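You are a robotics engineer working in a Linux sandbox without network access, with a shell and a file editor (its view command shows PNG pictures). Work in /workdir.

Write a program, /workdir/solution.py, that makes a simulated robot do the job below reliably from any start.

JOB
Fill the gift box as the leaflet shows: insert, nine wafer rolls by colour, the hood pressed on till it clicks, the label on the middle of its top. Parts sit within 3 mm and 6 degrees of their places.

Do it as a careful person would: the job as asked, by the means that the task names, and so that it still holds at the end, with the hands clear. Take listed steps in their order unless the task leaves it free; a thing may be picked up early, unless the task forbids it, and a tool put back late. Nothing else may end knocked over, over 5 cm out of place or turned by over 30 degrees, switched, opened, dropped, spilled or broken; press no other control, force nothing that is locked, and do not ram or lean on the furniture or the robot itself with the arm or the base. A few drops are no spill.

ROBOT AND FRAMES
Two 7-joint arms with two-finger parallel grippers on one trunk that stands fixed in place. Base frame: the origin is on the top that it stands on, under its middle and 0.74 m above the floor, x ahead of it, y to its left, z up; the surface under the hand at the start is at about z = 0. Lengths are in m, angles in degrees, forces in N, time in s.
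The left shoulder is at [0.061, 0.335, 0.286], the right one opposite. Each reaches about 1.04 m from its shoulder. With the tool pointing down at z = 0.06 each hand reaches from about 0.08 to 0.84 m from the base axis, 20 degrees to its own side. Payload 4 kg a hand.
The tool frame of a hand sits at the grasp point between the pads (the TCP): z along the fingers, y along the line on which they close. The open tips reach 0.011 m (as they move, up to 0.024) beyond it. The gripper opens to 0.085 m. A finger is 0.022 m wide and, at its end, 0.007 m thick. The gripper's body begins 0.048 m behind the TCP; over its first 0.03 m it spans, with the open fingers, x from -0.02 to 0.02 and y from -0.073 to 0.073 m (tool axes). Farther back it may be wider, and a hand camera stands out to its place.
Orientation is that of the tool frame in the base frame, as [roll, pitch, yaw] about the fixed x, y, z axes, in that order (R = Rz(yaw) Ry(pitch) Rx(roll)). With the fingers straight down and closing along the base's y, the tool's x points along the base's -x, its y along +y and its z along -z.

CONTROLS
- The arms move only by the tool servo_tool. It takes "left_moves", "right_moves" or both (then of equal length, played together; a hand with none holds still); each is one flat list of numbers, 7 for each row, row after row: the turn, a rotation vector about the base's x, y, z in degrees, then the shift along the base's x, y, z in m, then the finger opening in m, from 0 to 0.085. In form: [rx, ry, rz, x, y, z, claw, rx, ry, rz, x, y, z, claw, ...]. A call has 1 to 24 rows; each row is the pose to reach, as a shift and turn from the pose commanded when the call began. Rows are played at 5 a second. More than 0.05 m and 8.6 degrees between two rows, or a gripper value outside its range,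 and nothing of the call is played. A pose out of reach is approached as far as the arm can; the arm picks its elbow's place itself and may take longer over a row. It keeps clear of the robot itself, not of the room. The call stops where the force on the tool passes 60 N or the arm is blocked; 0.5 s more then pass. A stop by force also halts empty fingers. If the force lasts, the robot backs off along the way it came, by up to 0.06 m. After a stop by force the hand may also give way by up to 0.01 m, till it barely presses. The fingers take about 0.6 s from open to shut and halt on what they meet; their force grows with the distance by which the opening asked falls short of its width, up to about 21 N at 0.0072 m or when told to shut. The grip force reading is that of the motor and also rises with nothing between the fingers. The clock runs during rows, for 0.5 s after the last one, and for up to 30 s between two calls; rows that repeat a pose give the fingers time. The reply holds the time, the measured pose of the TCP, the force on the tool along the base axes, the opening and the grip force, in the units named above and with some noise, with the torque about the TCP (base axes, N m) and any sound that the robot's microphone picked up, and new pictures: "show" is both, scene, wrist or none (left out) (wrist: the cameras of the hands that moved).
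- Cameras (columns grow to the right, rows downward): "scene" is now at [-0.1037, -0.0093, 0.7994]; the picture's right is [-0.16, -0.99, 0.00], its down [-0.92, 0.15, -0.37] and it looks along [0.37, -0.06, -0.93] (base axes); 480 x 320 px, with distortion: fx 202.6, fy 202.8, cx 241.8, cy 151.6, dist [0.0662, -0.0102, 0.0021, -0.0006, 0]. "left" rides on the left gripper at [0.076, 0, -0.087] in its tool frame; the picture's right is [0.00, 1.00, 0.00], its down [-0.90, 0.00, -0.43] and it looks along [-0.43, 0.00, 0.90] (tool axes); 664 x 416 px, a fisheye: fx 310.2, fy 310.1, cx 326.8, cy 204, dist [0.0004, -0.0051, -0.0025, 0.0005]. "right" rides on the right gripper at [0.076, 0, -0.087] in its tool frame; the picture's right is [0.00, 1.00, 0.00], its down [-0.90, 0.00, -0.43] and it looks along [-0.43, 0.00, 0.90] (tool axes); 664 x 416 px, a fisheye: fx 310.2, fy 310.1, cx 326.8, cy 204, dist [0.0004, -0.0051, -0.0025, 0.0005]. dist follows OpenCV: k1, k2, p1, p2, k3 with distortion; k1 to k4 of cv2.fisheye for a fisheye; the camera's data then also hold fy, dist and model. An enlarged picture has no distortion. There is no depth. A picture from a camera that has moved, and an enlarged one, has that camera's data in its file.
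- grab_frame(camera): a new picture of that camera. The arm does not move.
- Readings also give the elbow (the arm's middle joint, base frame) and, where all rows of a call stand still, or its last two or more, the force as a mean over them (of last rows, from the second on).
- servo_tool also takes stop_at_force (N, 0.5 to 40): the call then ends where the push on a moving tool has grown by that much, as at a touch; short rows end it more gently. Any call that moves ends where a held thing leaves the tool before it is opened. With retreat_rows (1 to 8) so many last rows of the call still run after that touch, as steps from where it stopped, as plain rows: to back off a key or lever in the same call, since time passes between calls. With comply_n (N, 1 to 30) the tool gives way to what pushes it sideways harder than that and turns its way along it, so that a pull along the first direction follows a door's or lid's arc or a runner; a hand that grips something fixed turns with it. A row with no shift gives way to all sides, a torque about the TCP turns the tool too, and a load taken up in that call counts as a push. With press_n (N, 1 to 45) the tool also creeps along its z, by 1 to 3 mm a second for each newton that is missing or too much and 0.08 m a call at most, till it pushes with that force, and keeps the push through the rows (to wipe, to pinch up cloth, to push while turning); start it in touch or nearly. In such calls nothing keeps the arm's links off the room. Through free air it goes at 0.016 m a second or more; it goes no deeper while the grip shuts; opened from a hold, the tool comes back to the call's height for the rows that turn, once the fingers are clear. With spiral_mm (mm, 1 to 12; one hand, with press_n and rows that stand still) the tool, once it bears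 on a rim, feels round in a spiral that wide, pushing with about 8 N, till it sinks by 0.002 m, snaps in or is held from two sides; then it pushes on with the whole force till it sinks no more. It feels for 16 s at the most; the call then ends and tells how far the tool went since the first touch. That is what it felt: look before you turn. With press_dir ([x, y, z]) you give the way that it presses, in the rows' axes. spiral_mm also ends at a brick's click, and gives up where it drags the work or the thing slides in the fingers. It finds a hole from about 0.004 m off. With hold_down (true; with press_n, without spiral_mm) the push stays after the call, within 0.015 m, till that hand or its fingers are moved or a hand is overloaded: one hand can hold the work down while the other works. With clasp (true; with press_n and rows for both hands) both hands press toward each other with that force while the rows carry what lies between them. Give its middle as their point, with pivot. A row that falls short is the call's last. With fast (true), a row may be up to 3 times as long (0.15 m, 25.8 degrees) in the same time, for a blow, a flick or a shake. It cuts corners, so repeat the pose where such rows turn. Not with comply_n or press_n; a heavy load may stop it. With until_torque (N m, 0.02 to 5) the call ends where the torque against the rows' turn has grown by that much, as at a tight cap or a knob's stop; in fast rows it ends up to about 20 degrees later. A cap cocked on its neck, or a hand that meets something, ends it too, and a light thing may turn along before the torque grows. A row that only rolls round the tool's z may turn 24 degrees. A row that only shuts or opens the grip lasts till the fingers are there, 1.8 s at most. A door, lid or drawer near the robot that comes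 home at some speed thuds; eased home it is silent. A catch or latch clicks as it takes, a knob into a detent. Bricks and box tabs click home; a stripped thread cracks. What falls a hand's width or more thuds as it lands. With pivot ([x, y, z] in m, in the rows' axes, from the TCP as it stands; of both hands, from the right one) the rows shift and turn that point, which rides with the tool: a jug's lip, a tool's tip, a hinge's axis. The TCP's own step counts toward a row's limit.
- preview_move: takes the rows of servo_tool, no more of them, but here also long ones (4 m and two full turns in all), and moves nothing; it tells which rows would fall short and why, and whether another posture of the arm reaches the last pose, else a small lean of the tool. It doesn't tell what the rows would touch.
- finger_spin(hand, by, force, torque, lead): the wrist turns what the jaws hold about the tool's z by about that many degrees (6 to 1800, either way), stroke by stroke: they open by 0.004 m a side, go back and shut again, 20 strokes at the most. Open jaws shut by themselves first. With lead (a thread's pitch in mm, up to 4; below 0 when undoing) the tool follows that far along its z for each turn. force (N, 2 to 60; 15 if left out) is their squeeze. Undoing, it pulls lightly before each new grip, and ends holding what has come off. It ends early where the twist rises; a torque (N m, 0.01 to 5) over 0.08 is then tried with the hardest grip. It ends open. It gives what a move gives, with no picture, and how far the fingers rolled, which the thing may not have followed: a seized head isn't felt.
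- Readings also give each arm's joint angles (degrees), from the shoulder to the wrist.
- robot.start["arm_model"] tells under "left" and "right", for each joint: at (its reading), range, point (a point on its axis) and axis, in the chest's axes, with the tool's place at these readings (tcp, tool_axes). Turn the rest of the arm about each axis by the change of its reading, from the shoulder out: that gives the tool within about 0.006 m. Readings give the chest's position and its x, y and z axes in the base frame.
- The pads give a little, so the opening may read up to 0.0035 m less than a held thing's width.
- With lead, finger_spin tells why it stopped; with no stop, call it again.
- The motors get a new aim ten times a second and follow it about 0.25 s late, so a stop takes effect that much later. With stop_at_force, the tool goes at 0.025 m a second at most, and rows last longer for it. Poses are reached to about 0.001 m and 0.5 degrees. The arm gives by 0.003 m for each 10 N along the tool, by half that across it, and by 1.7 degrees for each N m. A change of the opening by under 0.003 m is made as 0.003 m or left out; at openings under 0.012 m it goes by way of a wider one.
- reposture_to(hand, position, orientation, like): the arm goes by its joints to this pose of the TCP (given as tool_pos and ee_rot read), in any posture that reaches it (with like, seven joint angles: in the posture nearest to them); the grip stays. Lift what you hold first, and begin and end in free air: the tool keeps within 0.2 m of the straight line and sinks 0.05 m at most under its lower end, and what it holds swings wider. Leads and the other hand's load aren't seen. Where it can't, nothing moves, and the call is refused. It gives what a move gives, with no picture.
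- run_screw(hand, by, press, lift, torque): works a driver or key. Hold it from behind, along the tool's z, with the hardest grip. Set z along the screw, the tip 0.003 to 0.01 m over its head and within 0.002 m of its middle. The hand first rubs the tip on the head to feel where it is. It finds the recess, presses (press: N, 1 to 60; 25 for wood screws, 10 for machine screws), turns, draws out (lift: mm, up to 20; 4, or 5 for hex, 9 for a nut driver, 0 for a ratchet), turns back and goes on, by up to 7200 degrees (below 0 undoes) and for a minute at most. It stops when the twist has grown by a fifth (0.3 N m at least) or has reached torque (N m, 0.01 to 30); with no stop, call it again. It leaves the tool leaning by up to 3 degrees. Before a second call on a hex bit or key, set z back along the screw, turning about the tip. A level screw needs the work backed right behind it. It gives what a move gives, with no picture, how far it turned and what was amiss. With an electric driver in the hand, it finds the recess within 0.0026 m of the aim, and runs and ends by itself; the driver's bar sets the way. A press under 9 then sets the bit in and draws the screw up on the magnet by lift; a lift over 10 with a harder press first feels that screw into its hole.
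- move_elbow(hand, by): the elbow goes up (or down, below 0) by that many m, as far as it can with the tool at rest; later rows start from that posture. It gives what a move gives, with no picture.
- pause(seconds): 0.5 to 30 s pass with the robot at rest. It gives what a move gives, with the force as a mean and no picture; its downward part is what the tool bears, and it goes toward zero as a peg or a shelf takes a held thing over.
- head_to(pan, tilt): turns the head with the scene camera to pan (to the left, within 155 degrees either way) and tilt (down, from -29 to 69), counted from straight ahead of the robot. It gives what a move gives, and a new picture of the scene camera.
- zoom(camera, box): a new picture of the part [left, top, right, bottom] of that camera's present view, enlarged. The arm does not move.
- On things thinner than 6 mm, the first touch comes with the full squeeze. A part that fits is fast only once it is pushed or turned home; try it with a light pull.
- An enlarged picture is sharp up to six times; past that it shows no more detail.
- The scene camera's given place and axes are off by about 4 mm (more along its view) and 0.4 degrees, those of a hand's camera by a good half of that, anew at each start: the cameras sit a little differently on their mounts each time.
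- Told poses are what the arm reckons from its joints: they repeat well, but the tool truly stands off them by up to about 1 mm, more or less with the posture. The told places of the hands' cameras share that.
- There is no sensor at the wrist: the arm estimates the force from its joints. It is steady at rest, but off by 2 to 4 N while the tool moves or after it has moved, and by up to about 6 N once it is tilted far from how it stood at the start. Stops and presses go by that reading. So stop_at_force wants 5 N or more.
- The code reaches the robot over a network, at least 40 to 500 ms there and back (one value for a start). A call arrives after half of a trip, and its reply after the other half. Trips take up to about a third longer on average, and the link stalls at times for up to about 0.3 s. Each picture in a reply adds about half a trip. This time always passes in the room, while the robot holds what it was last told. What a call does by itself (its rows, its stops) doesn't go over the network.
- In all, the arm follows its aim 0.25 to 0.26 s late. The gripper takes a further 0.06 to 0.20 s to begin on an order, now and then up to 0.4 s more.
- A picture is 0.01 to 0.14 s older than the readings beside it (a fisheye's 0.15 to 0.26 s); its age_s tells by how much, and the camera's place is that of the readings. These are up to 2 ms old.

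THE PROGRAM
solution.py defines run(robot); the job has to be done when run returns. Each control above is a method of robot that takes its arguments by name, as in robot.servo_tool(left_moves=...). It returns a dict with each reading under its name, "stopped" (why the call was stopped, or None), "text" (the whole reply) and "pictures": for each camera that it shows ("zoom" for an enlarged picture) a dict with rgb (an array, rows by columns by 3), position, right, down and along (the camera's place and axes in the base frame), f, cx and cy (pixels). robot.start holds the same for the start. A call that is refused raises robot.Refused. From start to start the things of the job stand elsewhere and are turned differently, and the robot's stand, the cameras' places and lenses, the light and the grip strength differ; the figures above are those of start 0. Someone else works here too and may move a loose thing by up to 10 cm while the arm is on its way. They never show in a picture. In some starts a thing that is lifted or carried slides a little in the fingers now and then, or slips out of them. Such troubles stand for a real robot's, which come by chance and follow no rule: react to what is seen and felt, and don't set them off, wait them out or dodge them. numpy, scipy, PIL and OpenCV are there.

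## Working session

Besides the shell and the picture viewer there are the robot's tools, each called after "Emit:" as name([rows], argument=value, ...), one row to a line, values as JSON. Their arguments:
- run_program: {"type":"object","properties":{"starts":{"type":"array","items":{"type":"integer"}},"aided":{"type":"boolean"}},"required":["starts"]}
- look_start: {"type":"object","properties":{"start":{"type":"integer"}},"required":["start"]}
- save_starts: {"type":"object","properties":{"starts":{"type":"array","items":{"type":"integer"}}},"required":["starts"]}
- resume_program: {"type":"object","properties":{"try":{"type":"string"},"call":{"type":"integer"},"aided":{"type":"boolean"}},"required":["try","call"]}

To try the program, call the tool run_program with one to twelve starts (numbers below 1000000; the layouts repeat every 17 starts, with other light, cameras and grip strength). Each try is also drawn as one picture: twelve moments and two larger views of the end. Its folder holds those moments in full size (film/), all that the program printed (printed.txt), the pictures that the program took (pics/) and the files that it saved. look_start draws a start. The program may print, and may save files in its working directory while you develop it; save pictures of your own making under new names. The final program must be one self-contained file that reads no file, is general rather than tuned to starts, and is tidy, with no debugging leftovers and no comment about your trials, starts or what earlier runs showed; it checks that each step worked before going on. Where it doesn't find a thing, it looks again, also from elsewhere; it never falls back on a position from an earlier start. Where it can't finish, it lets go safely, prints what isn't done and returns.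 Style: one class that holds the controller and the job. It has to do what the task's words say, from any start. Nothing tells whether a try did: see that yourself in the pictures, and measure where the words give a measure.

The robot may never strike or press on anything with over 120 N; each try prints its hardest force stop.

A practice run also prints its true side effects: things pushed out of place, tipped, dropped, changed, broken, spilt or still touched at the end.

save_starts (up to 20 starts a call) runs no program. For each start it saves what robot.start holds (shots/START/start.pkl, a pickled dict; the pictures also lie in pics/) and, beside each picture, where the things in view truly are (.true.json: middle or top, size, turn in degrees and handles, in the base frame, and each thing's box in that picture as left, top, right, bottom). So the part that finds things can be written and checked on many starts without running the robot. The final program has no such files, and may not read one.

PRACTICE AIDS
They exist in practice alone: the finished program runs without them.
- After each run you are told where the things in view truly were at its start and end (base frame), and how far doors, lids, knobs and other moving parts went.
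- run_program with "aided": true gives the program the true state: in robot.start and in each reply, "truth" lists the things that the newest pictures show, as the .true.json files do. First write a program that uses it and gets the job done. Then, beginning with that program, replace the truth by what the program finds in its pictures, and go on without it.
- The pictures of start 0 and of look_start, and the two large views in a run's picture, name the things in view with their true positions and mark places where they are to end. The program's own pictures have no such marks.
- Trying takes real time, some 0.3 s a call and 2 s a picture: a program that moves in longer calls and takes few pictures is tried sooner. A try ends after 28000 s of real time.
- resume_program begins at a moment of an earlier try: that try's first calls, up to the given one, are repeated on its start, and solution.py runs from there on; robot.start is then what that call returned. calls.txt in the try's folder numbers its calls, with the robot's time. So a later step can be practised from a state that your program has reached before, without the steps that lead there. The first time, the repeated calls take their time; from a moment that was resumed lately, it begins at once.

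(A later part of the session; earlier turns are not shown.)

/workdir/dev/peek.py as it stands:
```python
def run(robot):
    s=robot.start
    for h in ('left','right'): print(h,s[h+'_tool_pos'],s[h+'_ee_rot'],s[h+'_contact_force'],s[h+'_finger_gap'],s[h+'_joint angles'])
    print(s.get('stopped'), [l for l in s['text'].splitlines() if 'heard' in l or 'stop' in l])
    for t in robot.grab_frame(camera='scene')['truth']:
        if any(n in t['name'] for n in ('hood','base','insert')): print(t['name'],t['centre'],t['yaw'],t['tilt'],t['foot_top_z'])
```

Emit:
run_program(starts=[2060,2061,2062,2063,2064,50021,123457,271828,314159,577215,693147,866025])

```text
start 2060: the program ran to its end; ended at 945 s after 517 calls; force stops 0; side effects: none; picture: runs/105_start2060/film.png
truly, at the start (base frame, m): gift box base middle [0.212, -0.076, 0.01], turned -91.0 degrees; holed insert middle [0.136, 0.199, 0.015], turned -96.0 degrees; pink wafer roll middle [0.165, -0.218, 0.048], turned -90.0 degrees; pink wafer roll middle [0.165, -0.27, 0.048], turned -90.0 degrees; pink wafer roll middle [0.165, -0.322, 0.048], turned -90.0 degrees; pink wafer roll middle [0.215, -0.218, 0.048], turned -90.0 degrees; chocolate wafer roll middle [0.215, -0.27, 0.048], turned -90.0 degrees; chocolate wafer roll middle [0.215, -0.322, 0.048], turned -90.0 degrees; green wafer roll middle [0.265, -0.218, 0.048], turned -90.0 degrees; green wafer roll middle [0.265, -0.27, 0.048], turned -90.0 degrees; green wafer roll middle [0.265, -0.322, 0.048], turned -90.0 degrees; gift label middle [0.298, 0.011, 0.046], turned -74.0 degrees; clear hood middle [0.263, 0.188, 0.043], turned -85.0 degrees; leaflet middle [0.521, -0.157, 0.133], turned -85.0 degrees;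 label block middle [0.323, 0.018, 0.023], turned -74.0 degrees; roll rack middle [0.215, -0.27, 0.015], turned -90.0 degrees
truly, at the end (base frame, m): gift box base middle [0.213, -0.071, 0.01], turned -91.0 degrees; holed insert middle [0.213, -0.071, 0.019], turned 89.0 degrees; pink wafer roll middle [0.225, -0.136, 0.047], turned 174.0 degrees; pink wafer roll middle [0.202, -0.088, 0.047], turned -121.0 degrees; pink wafer roll middle [0.203, -0.056, 0.047], turned -91.0 degrees; pink wafer roll middle [0.227, -0.008, 0.047], turned -121.0 degrees; chocolate wafer roll middle [0.226, -0.103, 0.047], turned -106.0 degrees; chocolate wafer roll middle [0.226, -0.04, 0.047], turned -91.0 degrees; green wafer roll middle [0.226, -0.072, 0.047], turned -61.0 degrees; green wafer roll middle [0.201, -0.12, 0.047], turned -76.0 degrees; green wafer roll middle [0.203, -0.024, 0.047], turned -61.0 degrees; gift label middle [0.213, -0.071, 0.096], turned 135.0 degrees; clear hood middle [0.213, -0.071, 0.053], turned -91.0 degrees; tea towel middle [0.174, 0.52, 0.023], its own corners [[0.236, 0.621, 0.034], [0.122, 0.603, 0.001], [0.167, 0.472, 0.058], [0.27, 0.456, 0.005]], 26% lying open; roll rack middle [0.215, -0.27, 0.015], turned -90.0 degrees; leaflet middle [0.521, -0.157, 0.133], turned -85.0 degrees
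Trouble: the insert does not go into the base.
The gift box is filled, shut and labelled.

start 2061: the program ran to its end; ended at 971 s after 476 calls; force stops 0; side effects: none; picture: runs/105_start2061/film.png
truly, at the start (base frame, m): gift box base middle [0.277, -0.093, 0.01], turned 157.0 degrees; holed insert middle [0.235, 0.137, 0.015], turned -52.0 degrees; pink wafer roll middle [0.265, -0.218, 0.048], turned -90.0 degrees; pink wafer roll middle [0.265, -0.27, 0.048], turned -90.0 degrees; pink wafer roll middle [0.265, -0.322, 0.048], turned -90.0 degrees; pink wafer roll middle [0.315, -0.218, 0.048], turned -90.0 degrees; chocolate wafer roll middle [0.315, -0.27, 0.048], turned -90.0 degrees; chocolate wafer roll middle [0.315, -0.322, 0.048], turned -90.0 degrees; green wafer roll middle [0.365, -0.218, 0.048], turned -90.0 degrees; green wafer roll middle [0.365, -0.27, 0.048], turned -90.0 degrees; green wafer roll middle [0.365, -0.322, 0.048], turned -90.0 degrees; gift label middle [0.41, 0.001, 0.046], turned -75.0 degrees; clear hood middle [0.353, 0.225, 0.043], turned 88.0 degrees; leaflet middle [0.62, -0.055, 0.133], turned -86.0 degrees; label block middle [0.435, 0.008, 0.023], turned -75.0 degrees; roll rack middle [0.315, -0.27, 0.015], turned -90.0 degrees
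truly, at the end (base frame, m): gift box base middle [0.283, -0.095, 0.01], turned 158.0 degrees; holed insert middle [0.282, -0.094, 0.019], turned -22.0 degrees; pink wafer roll middle [0.272, -0.077, 0.047], turned -67.0 degrees; pink wafer roll middle [0.337, -0.13, 0.047], turned -66.0 degrees; pink wafer roll middle [0.218, -0.082, 0.047], turned 158.0 degrees; pink wafer roll middle [0.303, -0.089, 0.047], turned -67.0 degrees; chocolate wafer roll middle [0.307, -0.118, 0.047], turned -67.0 degrees; chocolate wafer roll middle [0.248, -0.094, 0.047], turned -52.0 degrees; green wafer roll middle [0.243, -0.065, 0.047], turned -52.0 degrees; green wafer roll middle [0.332, -0.1, 0.047], turned -67.0 degrees; green wafer roll middle [0.278, -0.106, 0.047], turned -52.0 degrees; gift label middle [0.282, -0.095, 0.096], turned 156.0 degrees; clear hood middle [0.283, -0.095, 0.053], turned 158.0 degrees; tea towel middle [0.274, 0.52, 0.023], its own corners [[0.336, 0.621, 0.034], [0.222, 0.603, 0.001], [0.267, 0.472, 0.058], [0.37, 0.456, 0.005]], 26% lying open; roll rack middle [0.315, -0.27, 0.015], turned -90.0 degrees
The gift box is filled, shut and labelled.

start 2062: the program ran to its end; ended at 806 s after 455 calls; force stops 0; side effects: none; picture: runs/105_start2062/film.png
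truly, at the start (base frame, m): gift box base middle [0.265, 0.066, 0.01], turned -173.0 degrees; holed insert middle [0.194, 0.294, 0.015], turned -105.0 degrees; pink wafer roll middle [0.215, -0.068, 0.048], turned -90.0 degrees; pink wafer roll middle [0.215, -0.12, 0.048], turned -90.0 degrees; pink wafer roll middle [0.215, -0.172, 0.048], turned -90.0 degrees; pink wafer roll middle [0.265, -0.068, 0.048], turned -90.0 degrees; chocolate wafer roll middle [0.265, -0.12, 0.048], turned -90.0 degrees; chocolate wafer roll middle [0.265, -0.172, 0.048], turned -90.0 degrees; green wafer roll middle [0.315, -0.068, 0.048], turned -90.0 degrees; green wafer roll middle [0.315, -0.12, 0.048], turned -90.0 degrees; green wafer roll middle [0.315, -0.172, 0.048], turned -90.0 degrees; gift label middle [0.382, 0.156, 0.046], turned -95.0 degrees; clear hood middle [0.336, 0.305, 0.043], turned 132.0 degrees; label block middle [0.408, 0.153, 0.023], turned -95.0 degrees; leaflet middle [0.562, 0.037, 0.133], turned -92.0 degrees; roll rack middle [0.265, -0.12, 0.015], turned -90.0 degrees
truly, at the end (base frame, m): gift box base middle [0.27, 0.065, 0.01], turned -173.0 degrees; holed insert middle [0.269, 0.064, 0.019], turned 7.0 degrees; pink wafer roll middle [0.208, 0.044, 0.047], turned -83.0 degrees; pink wafer roll middle [0.252, 0.075, 0.047], turned -83.0 degrees; pink wafer roll middle [0.334, 0.06, 0.047], turned -67.0 degrees; pink wafer roll middle [0.285, 0.078, 0.047], turned -83.0 degrees; chocolate wafer roll middle [0.238, 0.048, 0.047], turned -67.0 degrees; chocolate wafer roll middle [0.302, 0.057, 0.047], turned -67.0 degrees; green wafer roll middle [0.22, 0.07, 0.047], turned -67.0 degrees; green wafer roll middle [0.271, 0.052, 0.047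], turned -66.0 degrees; green wafer roll middle [0.316, 0.083, 0.047], turned -66.0 degrees; gift label middle [0.27, 0.065, 0.096], turned 161.0 degrees; clear hood middle [0.27, 0.065, 0.053], turned -173.0 degrees; tea towel middle [0.224, 0.669, 0.023], its own corners [[0.287, 0.771, 0.034], [0.172, 0.753, 0.001], [0.217, 0.622, 0.058], [0.321, 0.606, 0.005]], 26% lying open; roll rack middle [0.265, -0.12, 0.015], turned -90.0 degrees
The gift box is filled, shut and labelled.

start 2063: the program ran to its end; ended at 777 s after 440 calls; force stops 0; side effects: none; picture: runs/105_start2063/film.png
truly, at the start (base frame, m): gift box base middle [0.229, -0.049, 0.01], turned -75.0 degrees; holed insert middle [0.14, 0.191, 0.015], turned -68.0 degrees; pink wafer roll middle [0.16, -0.216, 0.048], turned -88.0 degrees; pink wafer roll middle [0.162, -0.268, 0.048], turned -88.0 degrees; pink wafer roll middle [0.163, -0.32, 0.048], turned -88.0 degrees; pink wafer roll middle [0.21, -0.215, 0.048], turned -88.0 degrees; chocolate wafer roll middle [0.212, -0.267, 0.048], turned -88.0 degrees; chocolate wafer roll middle [0.213, -0.319, 0.048], turned -88.0 degrees; green wafer roll middle [0.26, -0.213, 0.048], turned -88.0 degrees; green wafer roll middle [0.262, -0.265, 0.048], turned -88.0 degrees; green wafer roll middle [0.263, -0.317, 0.048], turned -88.0 degrees; gift label middle [0.331, 0.059, 0.046], turned -99.0 degrees; clear hood middle [0.279, 0.232, 0.043], turned -96.0 degrees; leaflet middle [0.528, -0.085, 0.133], turned -86.0 degrees; label block middle [0.357, 0.055, 0.023], turned -99.0 degrees; roll rack middle [0.212, -0.267, 0.015], turned -88.0 degrees
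truly, at the end (base frame, m): gift box base middle [0.229, -0.042, 0.01], turned -75.0 degrees; holed insert middle [0.229, -0.043, 0.019], turned 105.0 degrees; pink wafer roll middle [0.258, -0.101, 0.047], turned -162.0 degrees; pink wafer roll middle [0.223, -0.06, 0.047], turned -103.0 degrees; pink wafer roll middle [0.214, -0.03, 0.047], turned -72.0 degrees; pink wafer roll middle [0.224, 0.023, 0.047], turned -103.0 degrees; chocolate wafer roll middle [0.25, -0.069, 0.047], turned -90.0 degrees; chocolate wafer roll middle [0.232, -0.008, 0.047], turned -73.0 degrees; green wafer roll middle [0.242, -0.038, 0.047], turned -61.0 degrees; green wafer roll middle [0.231, -0.092, 0.047], turned -61.0 degrees; green wafer roll middle [0.205, 0.001, 0.047], turned -43.0 degrees; gift label middle [0.228, -0.042, 0.096], turned 143.0 degrees; clear hood middle [0.229, -0.042, 0.053], turned 105.0 degrees; tea towel middle [0.174, 0.52, 0.023], its own corners [[0.236, 0.621, 0.034], [0.122, 0.603, 0.001], [0.167, 0.472, 0.058], [0.27, 0.456, 0.005]], 26% lying open; roll rack middle [0.212, -0.267, 0.015], turned -88.0 degrees; leaflet middle [0.528, -0.085, 0.133], turned -86.0 degrees
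The gift box is filled, shut and labelled.

start 2064: the program ran to its end; ended at 975 s after 517 calls; force stops 0; side effects: none; picture: runs/105_start2064/film.png
truly, at the start (base frame, m): gift box base middle [0.215, -0.003, 0.01], turned -112.0 degrees; holed insert middle [0.171, 0.254, 0.015], turned 84.0 degrees; pink wafer roll middle [0.164, -0.209, 0.048], turned -90.0 degrees; pink wafer roll middle [0.164, -0.261, 0.048], turned -90.0 degrees; pink wafer roll middle [0.164, -0.313, 0.048], turned -90.0 degrees; pink wafer roll middle [0.214, -0.209, 0.048], turned -90.0 degrees; chocolate wafer roll middle [0.214, -0.261, 0.048], turned -90.0 degrees; chocolate wafer roll middle [0.214, -0.313, 0.048], turned -90.0 degrees; green wafer roll middle [0.264, -0.209, 0.048], turned -90.0 degrees; green wafer roll middle [0.264, -0.261, 0.048], turned -90.0 degrees; green wafer roll middle [0.264, -0.313, 0.048], turned -90.0 degrees; gift label middle [0.326, -0.01, 0.046], turned -94.0 degrees; clear hood middle [0.284, 0.233, 0.043], turned -102.0 degrees; leaflet middle [0.503, -0.075, 0.133], turned -90.0 degrees; label block middle [0.352, -0.012, 0.023], turned -94.0 degrees; roll rack middle [0.214, -0.261, 0.015], turned -90.0 degrees
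truly, at the end (base frame, m): gift box base middle [0.216, -0.003, 0.01], turned -112.0 degrees; holed insert middle [0.216, -0.003, 0.019], turned 68.0 degrees; pink wafer roll middle [0.202, -0.066, 0.047], turned -157.0 degrees; pink wafer roll middle [0.199, -0.014, 0.047], turned -142.0 degrees; pink wafer roll middle [0.211, 0.017, 0.047], turned -112.0 degrees; pink wafer roll middle [0.25, 0.052, 0.047], turned -142.0 degrees; chocolate wafer roll middle [0.216, -0.037, 0.047], turned -127.0 degrees; chocolate wafer roll middle [0.239, 0.022, 0.047], turned -111.0 degrees; green wafer roll middle [0.223, 0.046, 0.047], turned -53.0 degrees; green wafer roll middle [0.228, -0.008, 0.047], turned -112.0 degrees; green wafer roll middle [0.187, -0.044, 0.047], turned -81.0 degrees; gift label middle [0.217, -0.004, 0.096], turned 39.0 degrees; clear hood middle [0.216, -0.003, 0.053], turned -112.0 degrees; tea towel middle [0.174, 0.52, 0.023], its own corners [[0.236, 0.621, 0.034], [0.122, 0.603, 0.001], [0.167, 0.472, 0.058], [0.27, 0.456, 0.005]], 26% lying open; roll rack middle [0.214, -0.261, 0.015], turned -90.0 degrees; leaflet middle [0.503, -0.075, 0.133], turned -90.0 degrees
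The gift box is filled, shut and labelled.

start 50021: the program ran to its end; ended at 952 s after 486 calls; force stops 0; side effects: none; picture: runs/105_start50021/film.png
truly, at the start (base frame, m): gift box base middle [0.215, -0.003, 0.01], turned -112.0 degrees; holed insert middle [0.171, 0.254, 0.015], turned 84.0 degrees; pink wafer roll middle [0.164, -0.209, 0.048], turned -90.0 degrees; pink wafer roll middle [0.164, -0.261, 0.048], turned -90.0 degrees; pink wafer roll middle [0.164, -0.313, 0.048], turned -90.0 degrees; pink wafer roll middle [0.214, -0.209, 0.048], turned -90.0 degrees; chocolate wafer roll middle [0.214, -0.261, 0.048], turned -90.0 degrees; chocolate wafer roll middle [0.214, -0.313, 0.048], turned -90.0 degrees; green wafer roll middle [0.264, -0.209, 0.048], turned -90.0 degrees; green wafer roll middle [0.264, -0.261, 0.048], turned -90.0 degrees; green wafer roll middle [0.264, -0.313, 0.048], turned -90.0 degrees; gift label middle [0.326, -0.01, 0.046], turned -94.0 degrees; clear hood middle [0.285, 0.233, 0.043], turned -102.0 degrees; leaflet middle [0.503, -0.075, 0.133], turned -90.0 degrees; label block middle [0.352, -0.012, 0.023], turned -94.0 degrees; roll rack middle [0.214, -0.261, 0.015], turned -90.0 degrees
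truly, at the end (base frame, m): gift box base middle [0.217, -0.002, 0.01], turned -112.0 degrees; holed insert middle [0.217, -0.002, 0.019], turned 68.0 degrees; pink wafer roll middle [0.205, -0.067, 0.047], turned -157.0 degrees; pink wafer roll middle [0.201, -0.013, 0.047], turned -142.0 degrees; pink wafer roll middle [0.212, 0.017, 0.047], turned -112.0 degrees; pink wafer roll middle [0.253, 0.052, 0.047], turned -142.0 degrees; chocolate wafer roll middle [0.217, -0.037, 0.047], turned -127.0 degrees; chocolate wafer roll middle [0.239, 0.022, 0.047], turned -113.0 degrees; green wafer roll middle [0.224, 0.046, 0.047], turned -52.0 degrees; green wafer roll middle [0.229, -0.008, 0.047], turned -112.0 degrees; green wafer roll middle [0.189, -0.043, 0.047], turned -82.0 degrees; gift label middle [0.216, -0.002, 0.096], turned 43.0 degrees; clear hood middle [0.217, -0.002, 0.053], turned -112.0 degrees; tea towel middle [0.174, 0.519, 0.023], its own corners [[0.237, 0.621, 0.034], [0.122, 0.603, 0.001], [0.167, 0.472, 0.058], [0.271, 0.456, 0.005]], 26% lying open; roll rack middle [0.214, -0.261, 0.015], turned -90.0 degrees; leaflet middle [0.503, -0.075, 0.133], turned -90.0 degrees
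Trouble: the insert does not go into the base.
The gift box is filled, shut and labelled.

start 123457: the program ran to its end; ended at 839 s after 466 calls; force stops 0; side effects: none; picture: runs/105_start123457/film.png
truly, at the start (base frame, m): gift box base middle [0.212, -0.076, 0.01], turned -91.0 degrees; holed insert middle [0.136, 0.199, 0.015], turned -96.0 degrees; pink wafer roll middle [0.165, -0.218, 0.048], turned -90.0 degrees; pink wafer roll middle [0.165, -0.27, 0.048], turned -90.0 degrees; pink wafer roll middle [0.165, -0.322, 0.048], turned -90.0 degrees; pink wafer roll middle [0.215, -0.218, 0.048], turned -90.0 degrees; chocolate wafer roll middle [0.215, -0.27, 0.048], turned -90.0 degrees; chocolate wafer roll middle [0.215, -0.322, 0.048], turned -90.0 degrees; green wafer roll middle [0.265, -0.218, 0.048], turned -90.0 degrees; green wafer roll middle [0.265, -0.27, 0.048], turned -90.0 degrees; green wafer roll middle [0.265, -0.322, 0.048], turned -90.0 degrees; gift label middle [0.298, 0.011, 0.046], turned -74.0 degrees; clear hood middle [0.263, 0.188, 0.043], turned -85.0 degrees; leaflet middle [0.521, -0.157, 0.133], turned -85.0 degrees; label block middle [0.323, 0.018, 0.023], turned -74.0 degrees; roll rack middle [0.215, -0.27, 0.015], turned -90.0 degrees
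truly, at the end (base frame, m): gift box base middle [0.215, -0.075, 0.01], turned -91.0 degrees; holed insert middle [0.215, -0.075, 0.019], turned 89.0 degrees; pink wafer roll middle [0.226, -0.14, 0.047], turned 175.0 degrees; pink wafer roll middle [0.203, -0.09, 0.047], turned 59.0 degrees; pink wafer roll middle [0.204, -0.059, 0.047], turned -91.0 degrees; pink wafer roll middle [0.229, -0.011, 0.047], turned -121.0 degrees; chocolate wafer roll middle [0.227, -0.107, 0.047], turned -107.0 degrees; chocolate wafer roll middle [0.228, -0.043, 0.047], turned -91.0 degrees; green wafer roll middle [0.228, -0.075, 0.047], turned -61.0 degrees; green wafer roll middle [0.202, -0.123, 0.047], turned -75.0 degrees; green wafer roll middle [0.204, -0.027, 0.047], turned -60.0 degrees; gift label middle [0.214, -0.075, 0.096], turned 139.0 degrees; clear hood middle [0.215, -0.075, 0.053], turned -91.0 degrees; tea towel middle [0.174, 0.52, 0.023], its own corners [[0.236, 0.621, 0.034], [0.122, 0.603, 0.001], [0.167, 0.472, 0.058], [0.27, 0.456, 0.005]], 26% lying open; roll rack middle [0.215, -0.27, 0.015], turned -90.0 degrees; leaflet middle [0.521, -0.157, 0.133], turned -85.0 degrees
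The gift box is filled, shut and labelled.

start 271828: the program ran to its end; ended at 777 s after 450 calls; force stops 0; side effects: none; picture: runs/105_start271828/film.png
truly, at the start (base frame, m): gift box base middle [0.237, 0.052, 0.01], turned 152.0 degrees; holed insert middle [0.188, 0.314, 0.015], turned 65.0 degrees; pink wafer roll middle [0.215, -0.118, 0.048], turned -90.0 degrees; pink wafer roll middle [0.215, -0.17, 0.048], turned -90.0 degrees; pink wafer roll middle [0.215, -0.222, 0.048], turned -90.0 degrees; pink wafer roll middle [0.265, -0.118, 0.048], turned -90.0 degrees; chocolate wafer roll middle [0.265, -0.17, 0.048], turned -90.0 degrees; chocolate wafer roll middle [0.265, -0.222, 0.048], turned -90.0 degrees; green wafer roll middle [0.315, -0.118, 0.048], turned -90.0 degrees; green wafer roll middle [0.315, -0.17, 0.048], turned -90.0 degrees; green wafer roll middle [0.315, -0.222, 0.048], turned -90.0 degrees; gift label middle [0.375, 0.086, 0.046], turned -91.0 degrees; clear hood middle [0.33, 0.282, 0.043], turned -93.0 degrees; label block middle [0.401, 0.086, 0.023], turned -91.0 degrees; leaflet middle [0.572, -0.021, 0.133], turned -86.0 degrees; roll rack middle [0.265, -0.17, 0.015], turned -90.0 degrees
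truly, at the end (base frame, m): gift box base middle [0.245, 0.051, 0.01], turned 152.0 degrees; holed insert middle [0.245, 0.051, 0.019], turned -28.0 degrees; pink wafer roll middle [0.236, 0.069, 0.047], turned -73.0 degrees; pink wafer roll middle [0.183, 0.069, 0.047], turned 108.0 degrees; pink wafer roll middle [0.296, 0.01, 0.047], turned 63.0 degrees; pink wafer roll middle [0.265, 0.054, 0.047], turned -72.0 degrees; chocolate wafer roll middle [0.212, 0.056, 0.047], turned -58.0 degrees; chocolate wafer roll middle [0.268, 0.026, 0.047], turned -58.0 degrees; green wafer roll middle [0.293, 0.04, 0.047], turned -72.0 degrees; green wafer roll middle [0.209, 0.084, 0.047], turned -57.0 degrees; green wafer roll middle [0.24, 0.041, 0.047], turned -43.0 degrees; gift label middle [0.245, 0.051, 0.096], turned 160.0 degrees; clear hood middle [0.245, 0.051, 0.053], turned -28.0 degrees; tea towel middle [0.224, 0.62, 0.023], its own corners [[0.286, 0.721, 0.034], [0.172, 0.703, 0.001], [0.217, 0.572, 0.058], [0.32, 0.556, 0.005]], 26% lying open; roll rack middle [0.265, -0.17, 0.015], turned -90.0 degrees
The gift box is filled, shut and labelled.

start 314159: the program ran to its end; ended at 902 s after 456 calls; force stops 0; side effects: none; picture: runs/105_start314159/film.png
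truly, at the start (base frame, m): gift box base middle [0.287, -0.141, 0.01], turned -175.0 degrees; holed insert middle [0.267, 0.055, 0.015], turned 150.0 degrees; pink wafer roll middle [0.265, -0.268, 0.048], turned -90.0 degrees; pink wafer roll middle [0.265, -0.32, 0.048], turned -90.0 degrees; pink wafer roll middle [0.265, -0.372, 0.048], turned -90.0 degrees; pink wafer roll middle [0.315, -0.268, 0.048], turned -90.0 degrees; chocolate wafer roll middle [0.315, -0.32, 0.048], turned -90.0 degrees; chocolate wafer roll middle [0.315, -0.372, 0.048], turned -90.0 degrees; green wafer roll middle [0.365, -0.268, 0.048], turned -90.0 degrees; green wafer roll middle [0.365, -0.32, 0.048], turned -90.0 degrees; green wafer roll middle [0.365, -0.372, 0.048], turned -90.0 degrees; gift label middle [0.405, 0.02, 0.046], turned -123.0 degrees; clear hood middle [0.362, 0.189, 0.043], turned 171.0 degrees; label block middle [0.427, 0.006, 0.023], turned -123.0 degrees; leaflet middle [0.643, -0.189, 0.133], turned -90.0 degrees; roll rack middle [0.315, -0.32, 0.015], turned -90.0 degrees
truly, at the end (base frame, m): gift box base middle [0.282, -0.142, 0.01], turned -175.0 degrees; holed insert middle [0.283, -0.142, 0.019], turned -175.0 degrees; pink wafer roll middle [0.219, -0.136, 0.047], turned -24.0 degrees; pink wafer roll middle [0.268, -0.156, 0.047], turned -40.0 degrees; pink wafer roll middle [0.3, -0.153, 0.047], turned -24.0 degrees; pink wafer roll middle [0.346, -0.124, 0.047], turned -71.0 degrees; chocolate wafer roll middle [0.314, -0.127, 0.047], turned -55.0 degrees; chocolate wafer roll middle [0.25, -0.132, 0.047], turned -40.0 degrees; green wafer roll middle [0.332, -0.151, 0.047], turned -71.0 degrees; green wafer roll middle [0.282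, -0.129, 0.047], turned -55.0 degrees; green wafer roll middle [0.236, -0.159, 0.047], turned -40.0 degrees; gift label middle [0.283, -0.142, 0.096], turned 177.0 degrees; clear hood middle [0.282, -0.142, 0.053], turned 5.0 degrees; tea towel middle [0.274, 0.47, 0.023], its own corners [[0.336, 0.571, 0.034], [0.222, 0.553, 0.001], [0.267, 0.422, 0.058], [0.37, 0.406, 0.005]], 26% lying open; roll rack middle [0.315, -0.32, 0.015], turned -90.0 degrees; leaflet middle [0.643, -0.189, 0.133], turned -90.0 degrees
The gift box is filled, shut and labelled.

start 577215: the program ran to its end; ended at 830 s after 468 calls; force stops 0; side effects: none; picture: runs/105_start577215/film.png
truly, at the start (base frame, m): gift box base middle [0.32, 0.041, 0.01], turned -10.0 degrees; holed insert middle [0.243, 0.205, 0.015], turned -96.0 degrees; pink wafer roll middle [0.261, -0.17, 0.048], turned -89.0 degrees; pink wafer roll middle [0.262, -0.222, 0.048], turned -89.0 degrees; pink wafer roll middle [0.262, -0.274, 0.048], turned -89.0 degrees; pink wafer roll middle [0.311, -0.169, 0.048], turned -89.0 degrees; chocolate wafer roll middle [0.312, -0.221, 0.048], turned -89.0 degrees; chocolate wafer roll middle [0.312, -0.273, 0.048], turned -89.0 degrees; green wafer roll middle [0.361, -0.169, 0.048], turned -89.0 degrees; green wafer roll middle [0.362, -0.221, 0.048], turned -89.0 degrees; green wafer roll middle [0.362, -0.273, 0.048], turned -89.0 degrees; gift label middle [0.433, 0.047, 0.046], turned -91.0 degrees; clear hood middle [0.356, 0.249, 0.043], turned -93.0 degrees; label block middle [0.459, 0.046, 0.023], turned -91.0 degrees; leaflet middle [0.608, -0.006, 0.133], turned -91.0 degrees; roll rack middle [0.312, -0.221, 0.015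], turned -89.0 degrees
truly, at the end (base frame, m): gift box base middle [0.319, 0.045, 0.01], turned -7.0 degrees; holed insert middle [0.319, 0.045, 0.019], turned 173.0 degrees; pink wafer roll middle [0.302, 0.035, 0.047], turned -64.0 degrees; pink wafer roll middle [0.257, 0.065, 0.047], turned -54.0 degrees; pink wafer roll middle [0.385, 0.048, 0.047], turned -24.0 degrees; pink wafer roll middle [0.333, 0.03, 0.047], turned -66.0 degrees; chocolate wafer roll middle [0.289, 0.061, 0.047], turned -54.0 degrees; chocolate wafer roll middle [0.353, 0.053, 0.047], turned -52.0 degrees; green wafer roll middle [0.365, 0.027, 0.047], turned -66.0 degrees; green wafer roll middle [0.32, 0.056, 0.047], turned -53.0 degrees; green wafer roll middle [0.27, 0.038, 0.047], turned -36.0 degrees; gift label middle [0.32, 0.045, 0.096], turned 169.0 degrees; clear hood middle [0.319, 0.045, 0.053], turned -7.0 degrees; tea towel middle [0.274, 0.57, 0.023], its own corners [[0.336, 0.671, 0.034], [0.222, 0.653, 0.001], [0.267, 0.522, 0.058], [0.37, 0.506, 0.005]], 26% lying open; roll rack middle [0.312, -0.221, 0.015], turned -89.0 degrees
The gift box is filled, shut and labelled.

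start 693147: the program ran to its end; ended at 841 s after 453 calls; force stops 0; side effects: none; picture: runs/105_start693147/film.png
truly, at the start (base frame, m): gift box base middle [0.229, -0.049, 0.01], turned -75.0 degrees; holed insert middle [0.14, 0.191, 0.015], turned -68.0 degrees; pink wafer roll middle [0.16, -0.216, 0.048], turned -88.0 degrees; pink wafer roll middle [0.162, -0.268, 0.048], turned -88.0 degrees; pink wafer roll middle [0.163, -0.32, 0.048], turned -88.0 degrees; pink wafer roll middle [0.21, -0.215, 0.048], turned -88.0 degrees; chocolate wafer roll middle [0.212, -0.267, 0.048], turned -88.0 degrees; chocolate wafer roll middle [0.213, -0.319, 0.048], turned -88.0 degrees; green wafer roll middle [0.26, -0.213, 0.048], turned -88.0 degrees; green wafer roll middle [0.262, -0.265, 0.048], turned -88.0 degrees; green wafer roll middle [0.263, -0.317, 0.048], turned -88.0 degrees; gift label middle [0.331, 0.059, 0.046], turned -99.0 degrees; clear hood middle [0.279, 0.232, 0.043], turned -96.0 degrees; leaflet middle [0.528, -0.085, 0.133], turned -86.0 degrees; label block middle [0.357, 0.055, 0.023], turned -99.0 degrees; roll rack middle [0.212, -0.267, 0.015], turned -88.0 degrees
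truly, at the end (base frame, m): gift box base middle [0.229, -0.046, 0.01], turned -75.0 degrees; holed insert middle [0.23, -0.046, 0.019], turned 105.0 degrees; pink wafer roll middle [0.259, -0.105, 0.047], turned -163.0 degrees; pink wafer roll middle [0.223, -0.065, 0.047], turned -103.0 degrees; pink wafer roll middle [0.215, -0.034, 0.047], turned -73.0 degrees; pink wafer roll middle [0.226, 0.019, 0.047], turned -103.0 degrees; chocolate wafer roll middle [0.251, -0.074, 0.047], turned -91.0 degrees; chocolate wafer roll middle [0.234, -0.012, 0.047], turned -73.0 degrees; green wafer roll middle [0.241, -0.043, 0.047], turned -62.0 degrees; green wafer roll middle [0.231, -0.096, 0.047], turned -61.0 degrees; green wafer roll middle [0.206, -0.003, 0.047], turned -43.0 degrees; gift label middle [0.229, -0.046, 0.096], turned 140.0 degrees; clear hood middle [0.229, -0.046, 0.053], turned -75.0 degrees; tea towel middle [0.174, 0.52, 0.023], its own corners [[0.236, 0.621, 0.034], [0.122, 0.603, 0.001], [0.167, 0.472, 0.058], [0.27, 0.456, 0.005]], 26% lying open; roll rack middle [0.212, -0.267, 0.015], turned -88.0 degrees; leaflet middle [0.528, -0.085, 0.133], turned -86.0 degrees
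The gift box is filled, shut and labelled.

start 866025: the program ran to its end; ended at 953 s after 452 calls; force stops 0; side effects: none; picture: runs/105_start866025/film.png
truly, at the start (base frame, m): gift box base middle [0.272, 0.004, 0.01], turned 122.0 degrees; holed insert middle [0.213, 0.228, 0.015], turned 81.0 degrees; pink wafer roll middle [0.215, -0.168, 0.048], turned -90.0 degrees; pink wafer roll middle [0.215, -0.22, 0.048], turned -90.0 degrees; pink wafer roll middle [0.215, -0.272, 0.048], turned -90.0 degrees; pink wafer roll middle [0.265, -0.168, 0.048], turned -90.0 degrees; chocolate wafer roll middle [0.265, -0.22, 0.048], turned -90.0 degrees; chocolate wafer roll middle [0.265, -0.272, 0.048], turned -90.0 degrees; green wafer roll middle [0.315, -0.168, 0.048], turned -90.0 degrees; green wafer roll middle [0.315, -0.22, 0.048], turned -90.0 degrees; green wafer roll middle [0.315, -0.272, 0.048], turned -90.0 degrees; gift label middle [0.381, 0.076, 0.046], turned -105.0 degrees; clear hood middle [0.338, 0.246, 0.043], turned -98.0 degrees; leaflet middle [0.573, 0.01, 0.133], turned -94.0 degrees; label block middle [0.406, 0.069, 0.023], turned -105.0 degrees; roll rack middle [0.265, -0.22, 0.015], turned -90.0 degrees
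truly, at the end (base frame, m): gift box base middle [0.275, -0.001, 0.01], turned 123.0 degrees; holed insert middle [0.274, -0.001, 0.019], turned -57.0 degrees; pink wafer roll middle [0.294, -0.007, 0.047], turned -102.0 degrees; pink wafer roll middle [0.276, 0.02, 0.047], turned -87.0 degrees; pink wafer roll middle [0.3, -0.061, 0.047], turned 108.0 degrees; pink wafer roll middle [0.23, 0.047, 0.047], turned -58.0 degrees; chocolate wafer roll middle [0.247, 0.02, 0.047], turned -58.0 degrees; chocolate wafer roll middle [0.282, -0.035, 0.047], turned -42.0 degrees; green wafer roll middle [0.312, -0.034, 0.047], turned -72.0 degrees; green wafer roll middle [0.265, -0.008, 0.047], turned -57.0 degrees; green wafer roll middle [0.258, 0.046, 0.047], turned -42.0 degrees; gift label middle [0.274, -0.001, 0.096], turned 139.0 degrees; clear hood middle [0.275, -0.001, 0.053], turned -57.0 degrees; tea towel middle [0.224, 0.57, 0.023], its own corners [[0.286, 0.671, 0.034], [0.172, 0.653, 0.001], [0.217, 0.522, 0.058], [0.32, 0.506, 0.005]], 26% lying open; roll rack middle [0.265, -0.22, 0.015], turned -90.0 degrees
The gift box is filled, shut and labelled.
```

```bash
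cd /workdir; for s in 2060 50021; do sed -n 38,76p runs/105_start$s/calls.txt | awk '{printf "%s:%s:%s ", $1,$2,substr($4,1,4)}'; echo; done; cp dev/peek.py solution.py; grep -B3 -A1 "^  #79" runs/101_start2036/log.txt | cut -c1-200;  for s in 13 30 47 64 2019; do grep -A3 "stop_at_force': 7" runs/101_start$s/log.txt | tail -4 | grep -E "stop_at|fit" | cut -c1-160; done
```

```text
38:103.0:repo 39:104.3:serv 40:104.4:zoom 41:104.8:zoom 42:106.6:serv 43:106.8:zoom 44:108.2:serv 45:111.0:serv 46:113.0:serv 47:114.3:serv 48:116.2:serv 49:117.9:repo 50:126.3:repo 51:127.5:serv 52:127.7:zoom 53:130.0:serv 54:132.4:serv 55:136.9:serv 56:137.0:zoom 57:139.2:serv 58:140.7:repo 59:149.6:repo 60:150.8:serv 61:156.3:serv 62:157.4:serv 63:158.7:serv 64:160.0:serv 65:161.2:serv 66:162.5:serv 67:163.8:serv 68:165.6:serv 69:167.1:serv 70:171.4:repo 71:172.7:serv 72:173.8:head 73:174.2:zoom 74:174.4:zoom 75:174.6:zoom 76:174.9:zoom 
38:109.3:repo 39:110.7:serv 40:111.0:zoom 41:111.5:zoom 42:113.6:serv 43:113.8:zoom 44:115.5:serv 45:118.3:serv 46:120.3:serv 47:121.7:serv 48:123.5:serv 49:126.3:repo 50:127.7:serv 51:128.0:zoom 52:130.6:serv 53:133.2:serv 54:138.8:serv 55:140.6:serv 56:140.8:zoom 57:143.3:serv 58:146.0:repo 59:147.4:serv 60:152.9:serv 61:154.3:serv 62:156.5:serv 63:158.3:serv 64:162.8:repo 65:164.2:serv 66:165.5:head 67:165.9:zoom 68:166.3:zoom 69:166.8:zoom 70:167.3:zoom 71:168.3:zoom 72:170.6:zoom 73:171.6:zoom 74:172.6:zoom 75:174.4:serv 76:178.9:repo 
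       err [0.1 -0.1 -0.1|0.3 -0.0 0.2]
  #78 179s ser r [203.0, 7.7, 71.6] [-179.5, -11.8, 137.3] F [-0.5, 0.3, 0.5] g 46.8 6.5   
       err [-0.1 -0.4 -0.2|-0.1 -0.0 -0.2]
  #79 185s ser r [198.6, 12.1, 53.4] [-179.8, -15.3, 137.4] F [-2.0, 1.3, 1.6] g 46.8 6.9 {'stop_at_force': 7} STOP stopped in row 23 (right hand): the force on the tool change 
       err [-0.2 0.1 6.9|0.1 -0.2 -0.1]
  #80 224s ser r [198.4, 12.9, 47.8] [-179.8, -15.5, 136.9] F [-1.0, -1.8, 1.6] g 46.4 12.0 {'stop_at_force': 7}  
  z81 fit insert 0.82 [194.0 17.1 5.3|-0.2 -0.6 137.1] d [-0.6 -0.1 0.6|-0.1 1.6 -0.0] 
  #80 194s ser r [199.8, 10.7, 46.6] [179.9, -15.5, 137.4] F [-0.2, 0.4, 0.2] g 46.7 9.4 {'stop_at_force': 7}  
  z81 fit insert 0.90 [195.4 15.2 5.0|-0.1 -0.3 137.4] d [-0.1 -0.1 0.1|0.0 0.4 0.0] 
  #80 187s ser r [198.2, 12.6, 47.7] [180.0, -15.0, 137.4] F [-0.6, 0.2, 1.2] g 46.7 7.0 {'stop_at_force': 7}  
  z81 fit insert 0.91 [193.9 15.9 5.4|-0.2 -0.1 137.5] d [-0.3 0.0 0.2|-0.0 0.3 -0.0] 
  #80 223s ser r [199.6, 13.5, 46.8] [-179.6, -15.2, 137.0] F [-0.5, 0.0, -1.6] g 46.7 8.3 {'stop_at_force': 7}  
  z81 fit insert 0.91 [194.9 16.7 4.9|-0.0 -0.2 137.2] d [0.3 -0.1 0.5|-0.2 -0.6 0.1] 
  #80 207s ser r [199.5, 11.7, 46.5] [-179.8, -16.0, 137.0] F [-0.1, -1.4, 0.7] g 46.7 5.1 {'stop_at_force': 7}  
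  z81 fit insert 0.90 [195.2 16.1 4.6|-0.3 -0.0 137.1] d [0.0 -0.3 1.3|-0.3 -0.1 0.1] 
```

```bash
cd /workdir && cp dev/clean_104.py solution.py && cmp solution.py dev/clean_104.py && wc solution.py
```

```text
  1821  12049 101955 solution.py
```

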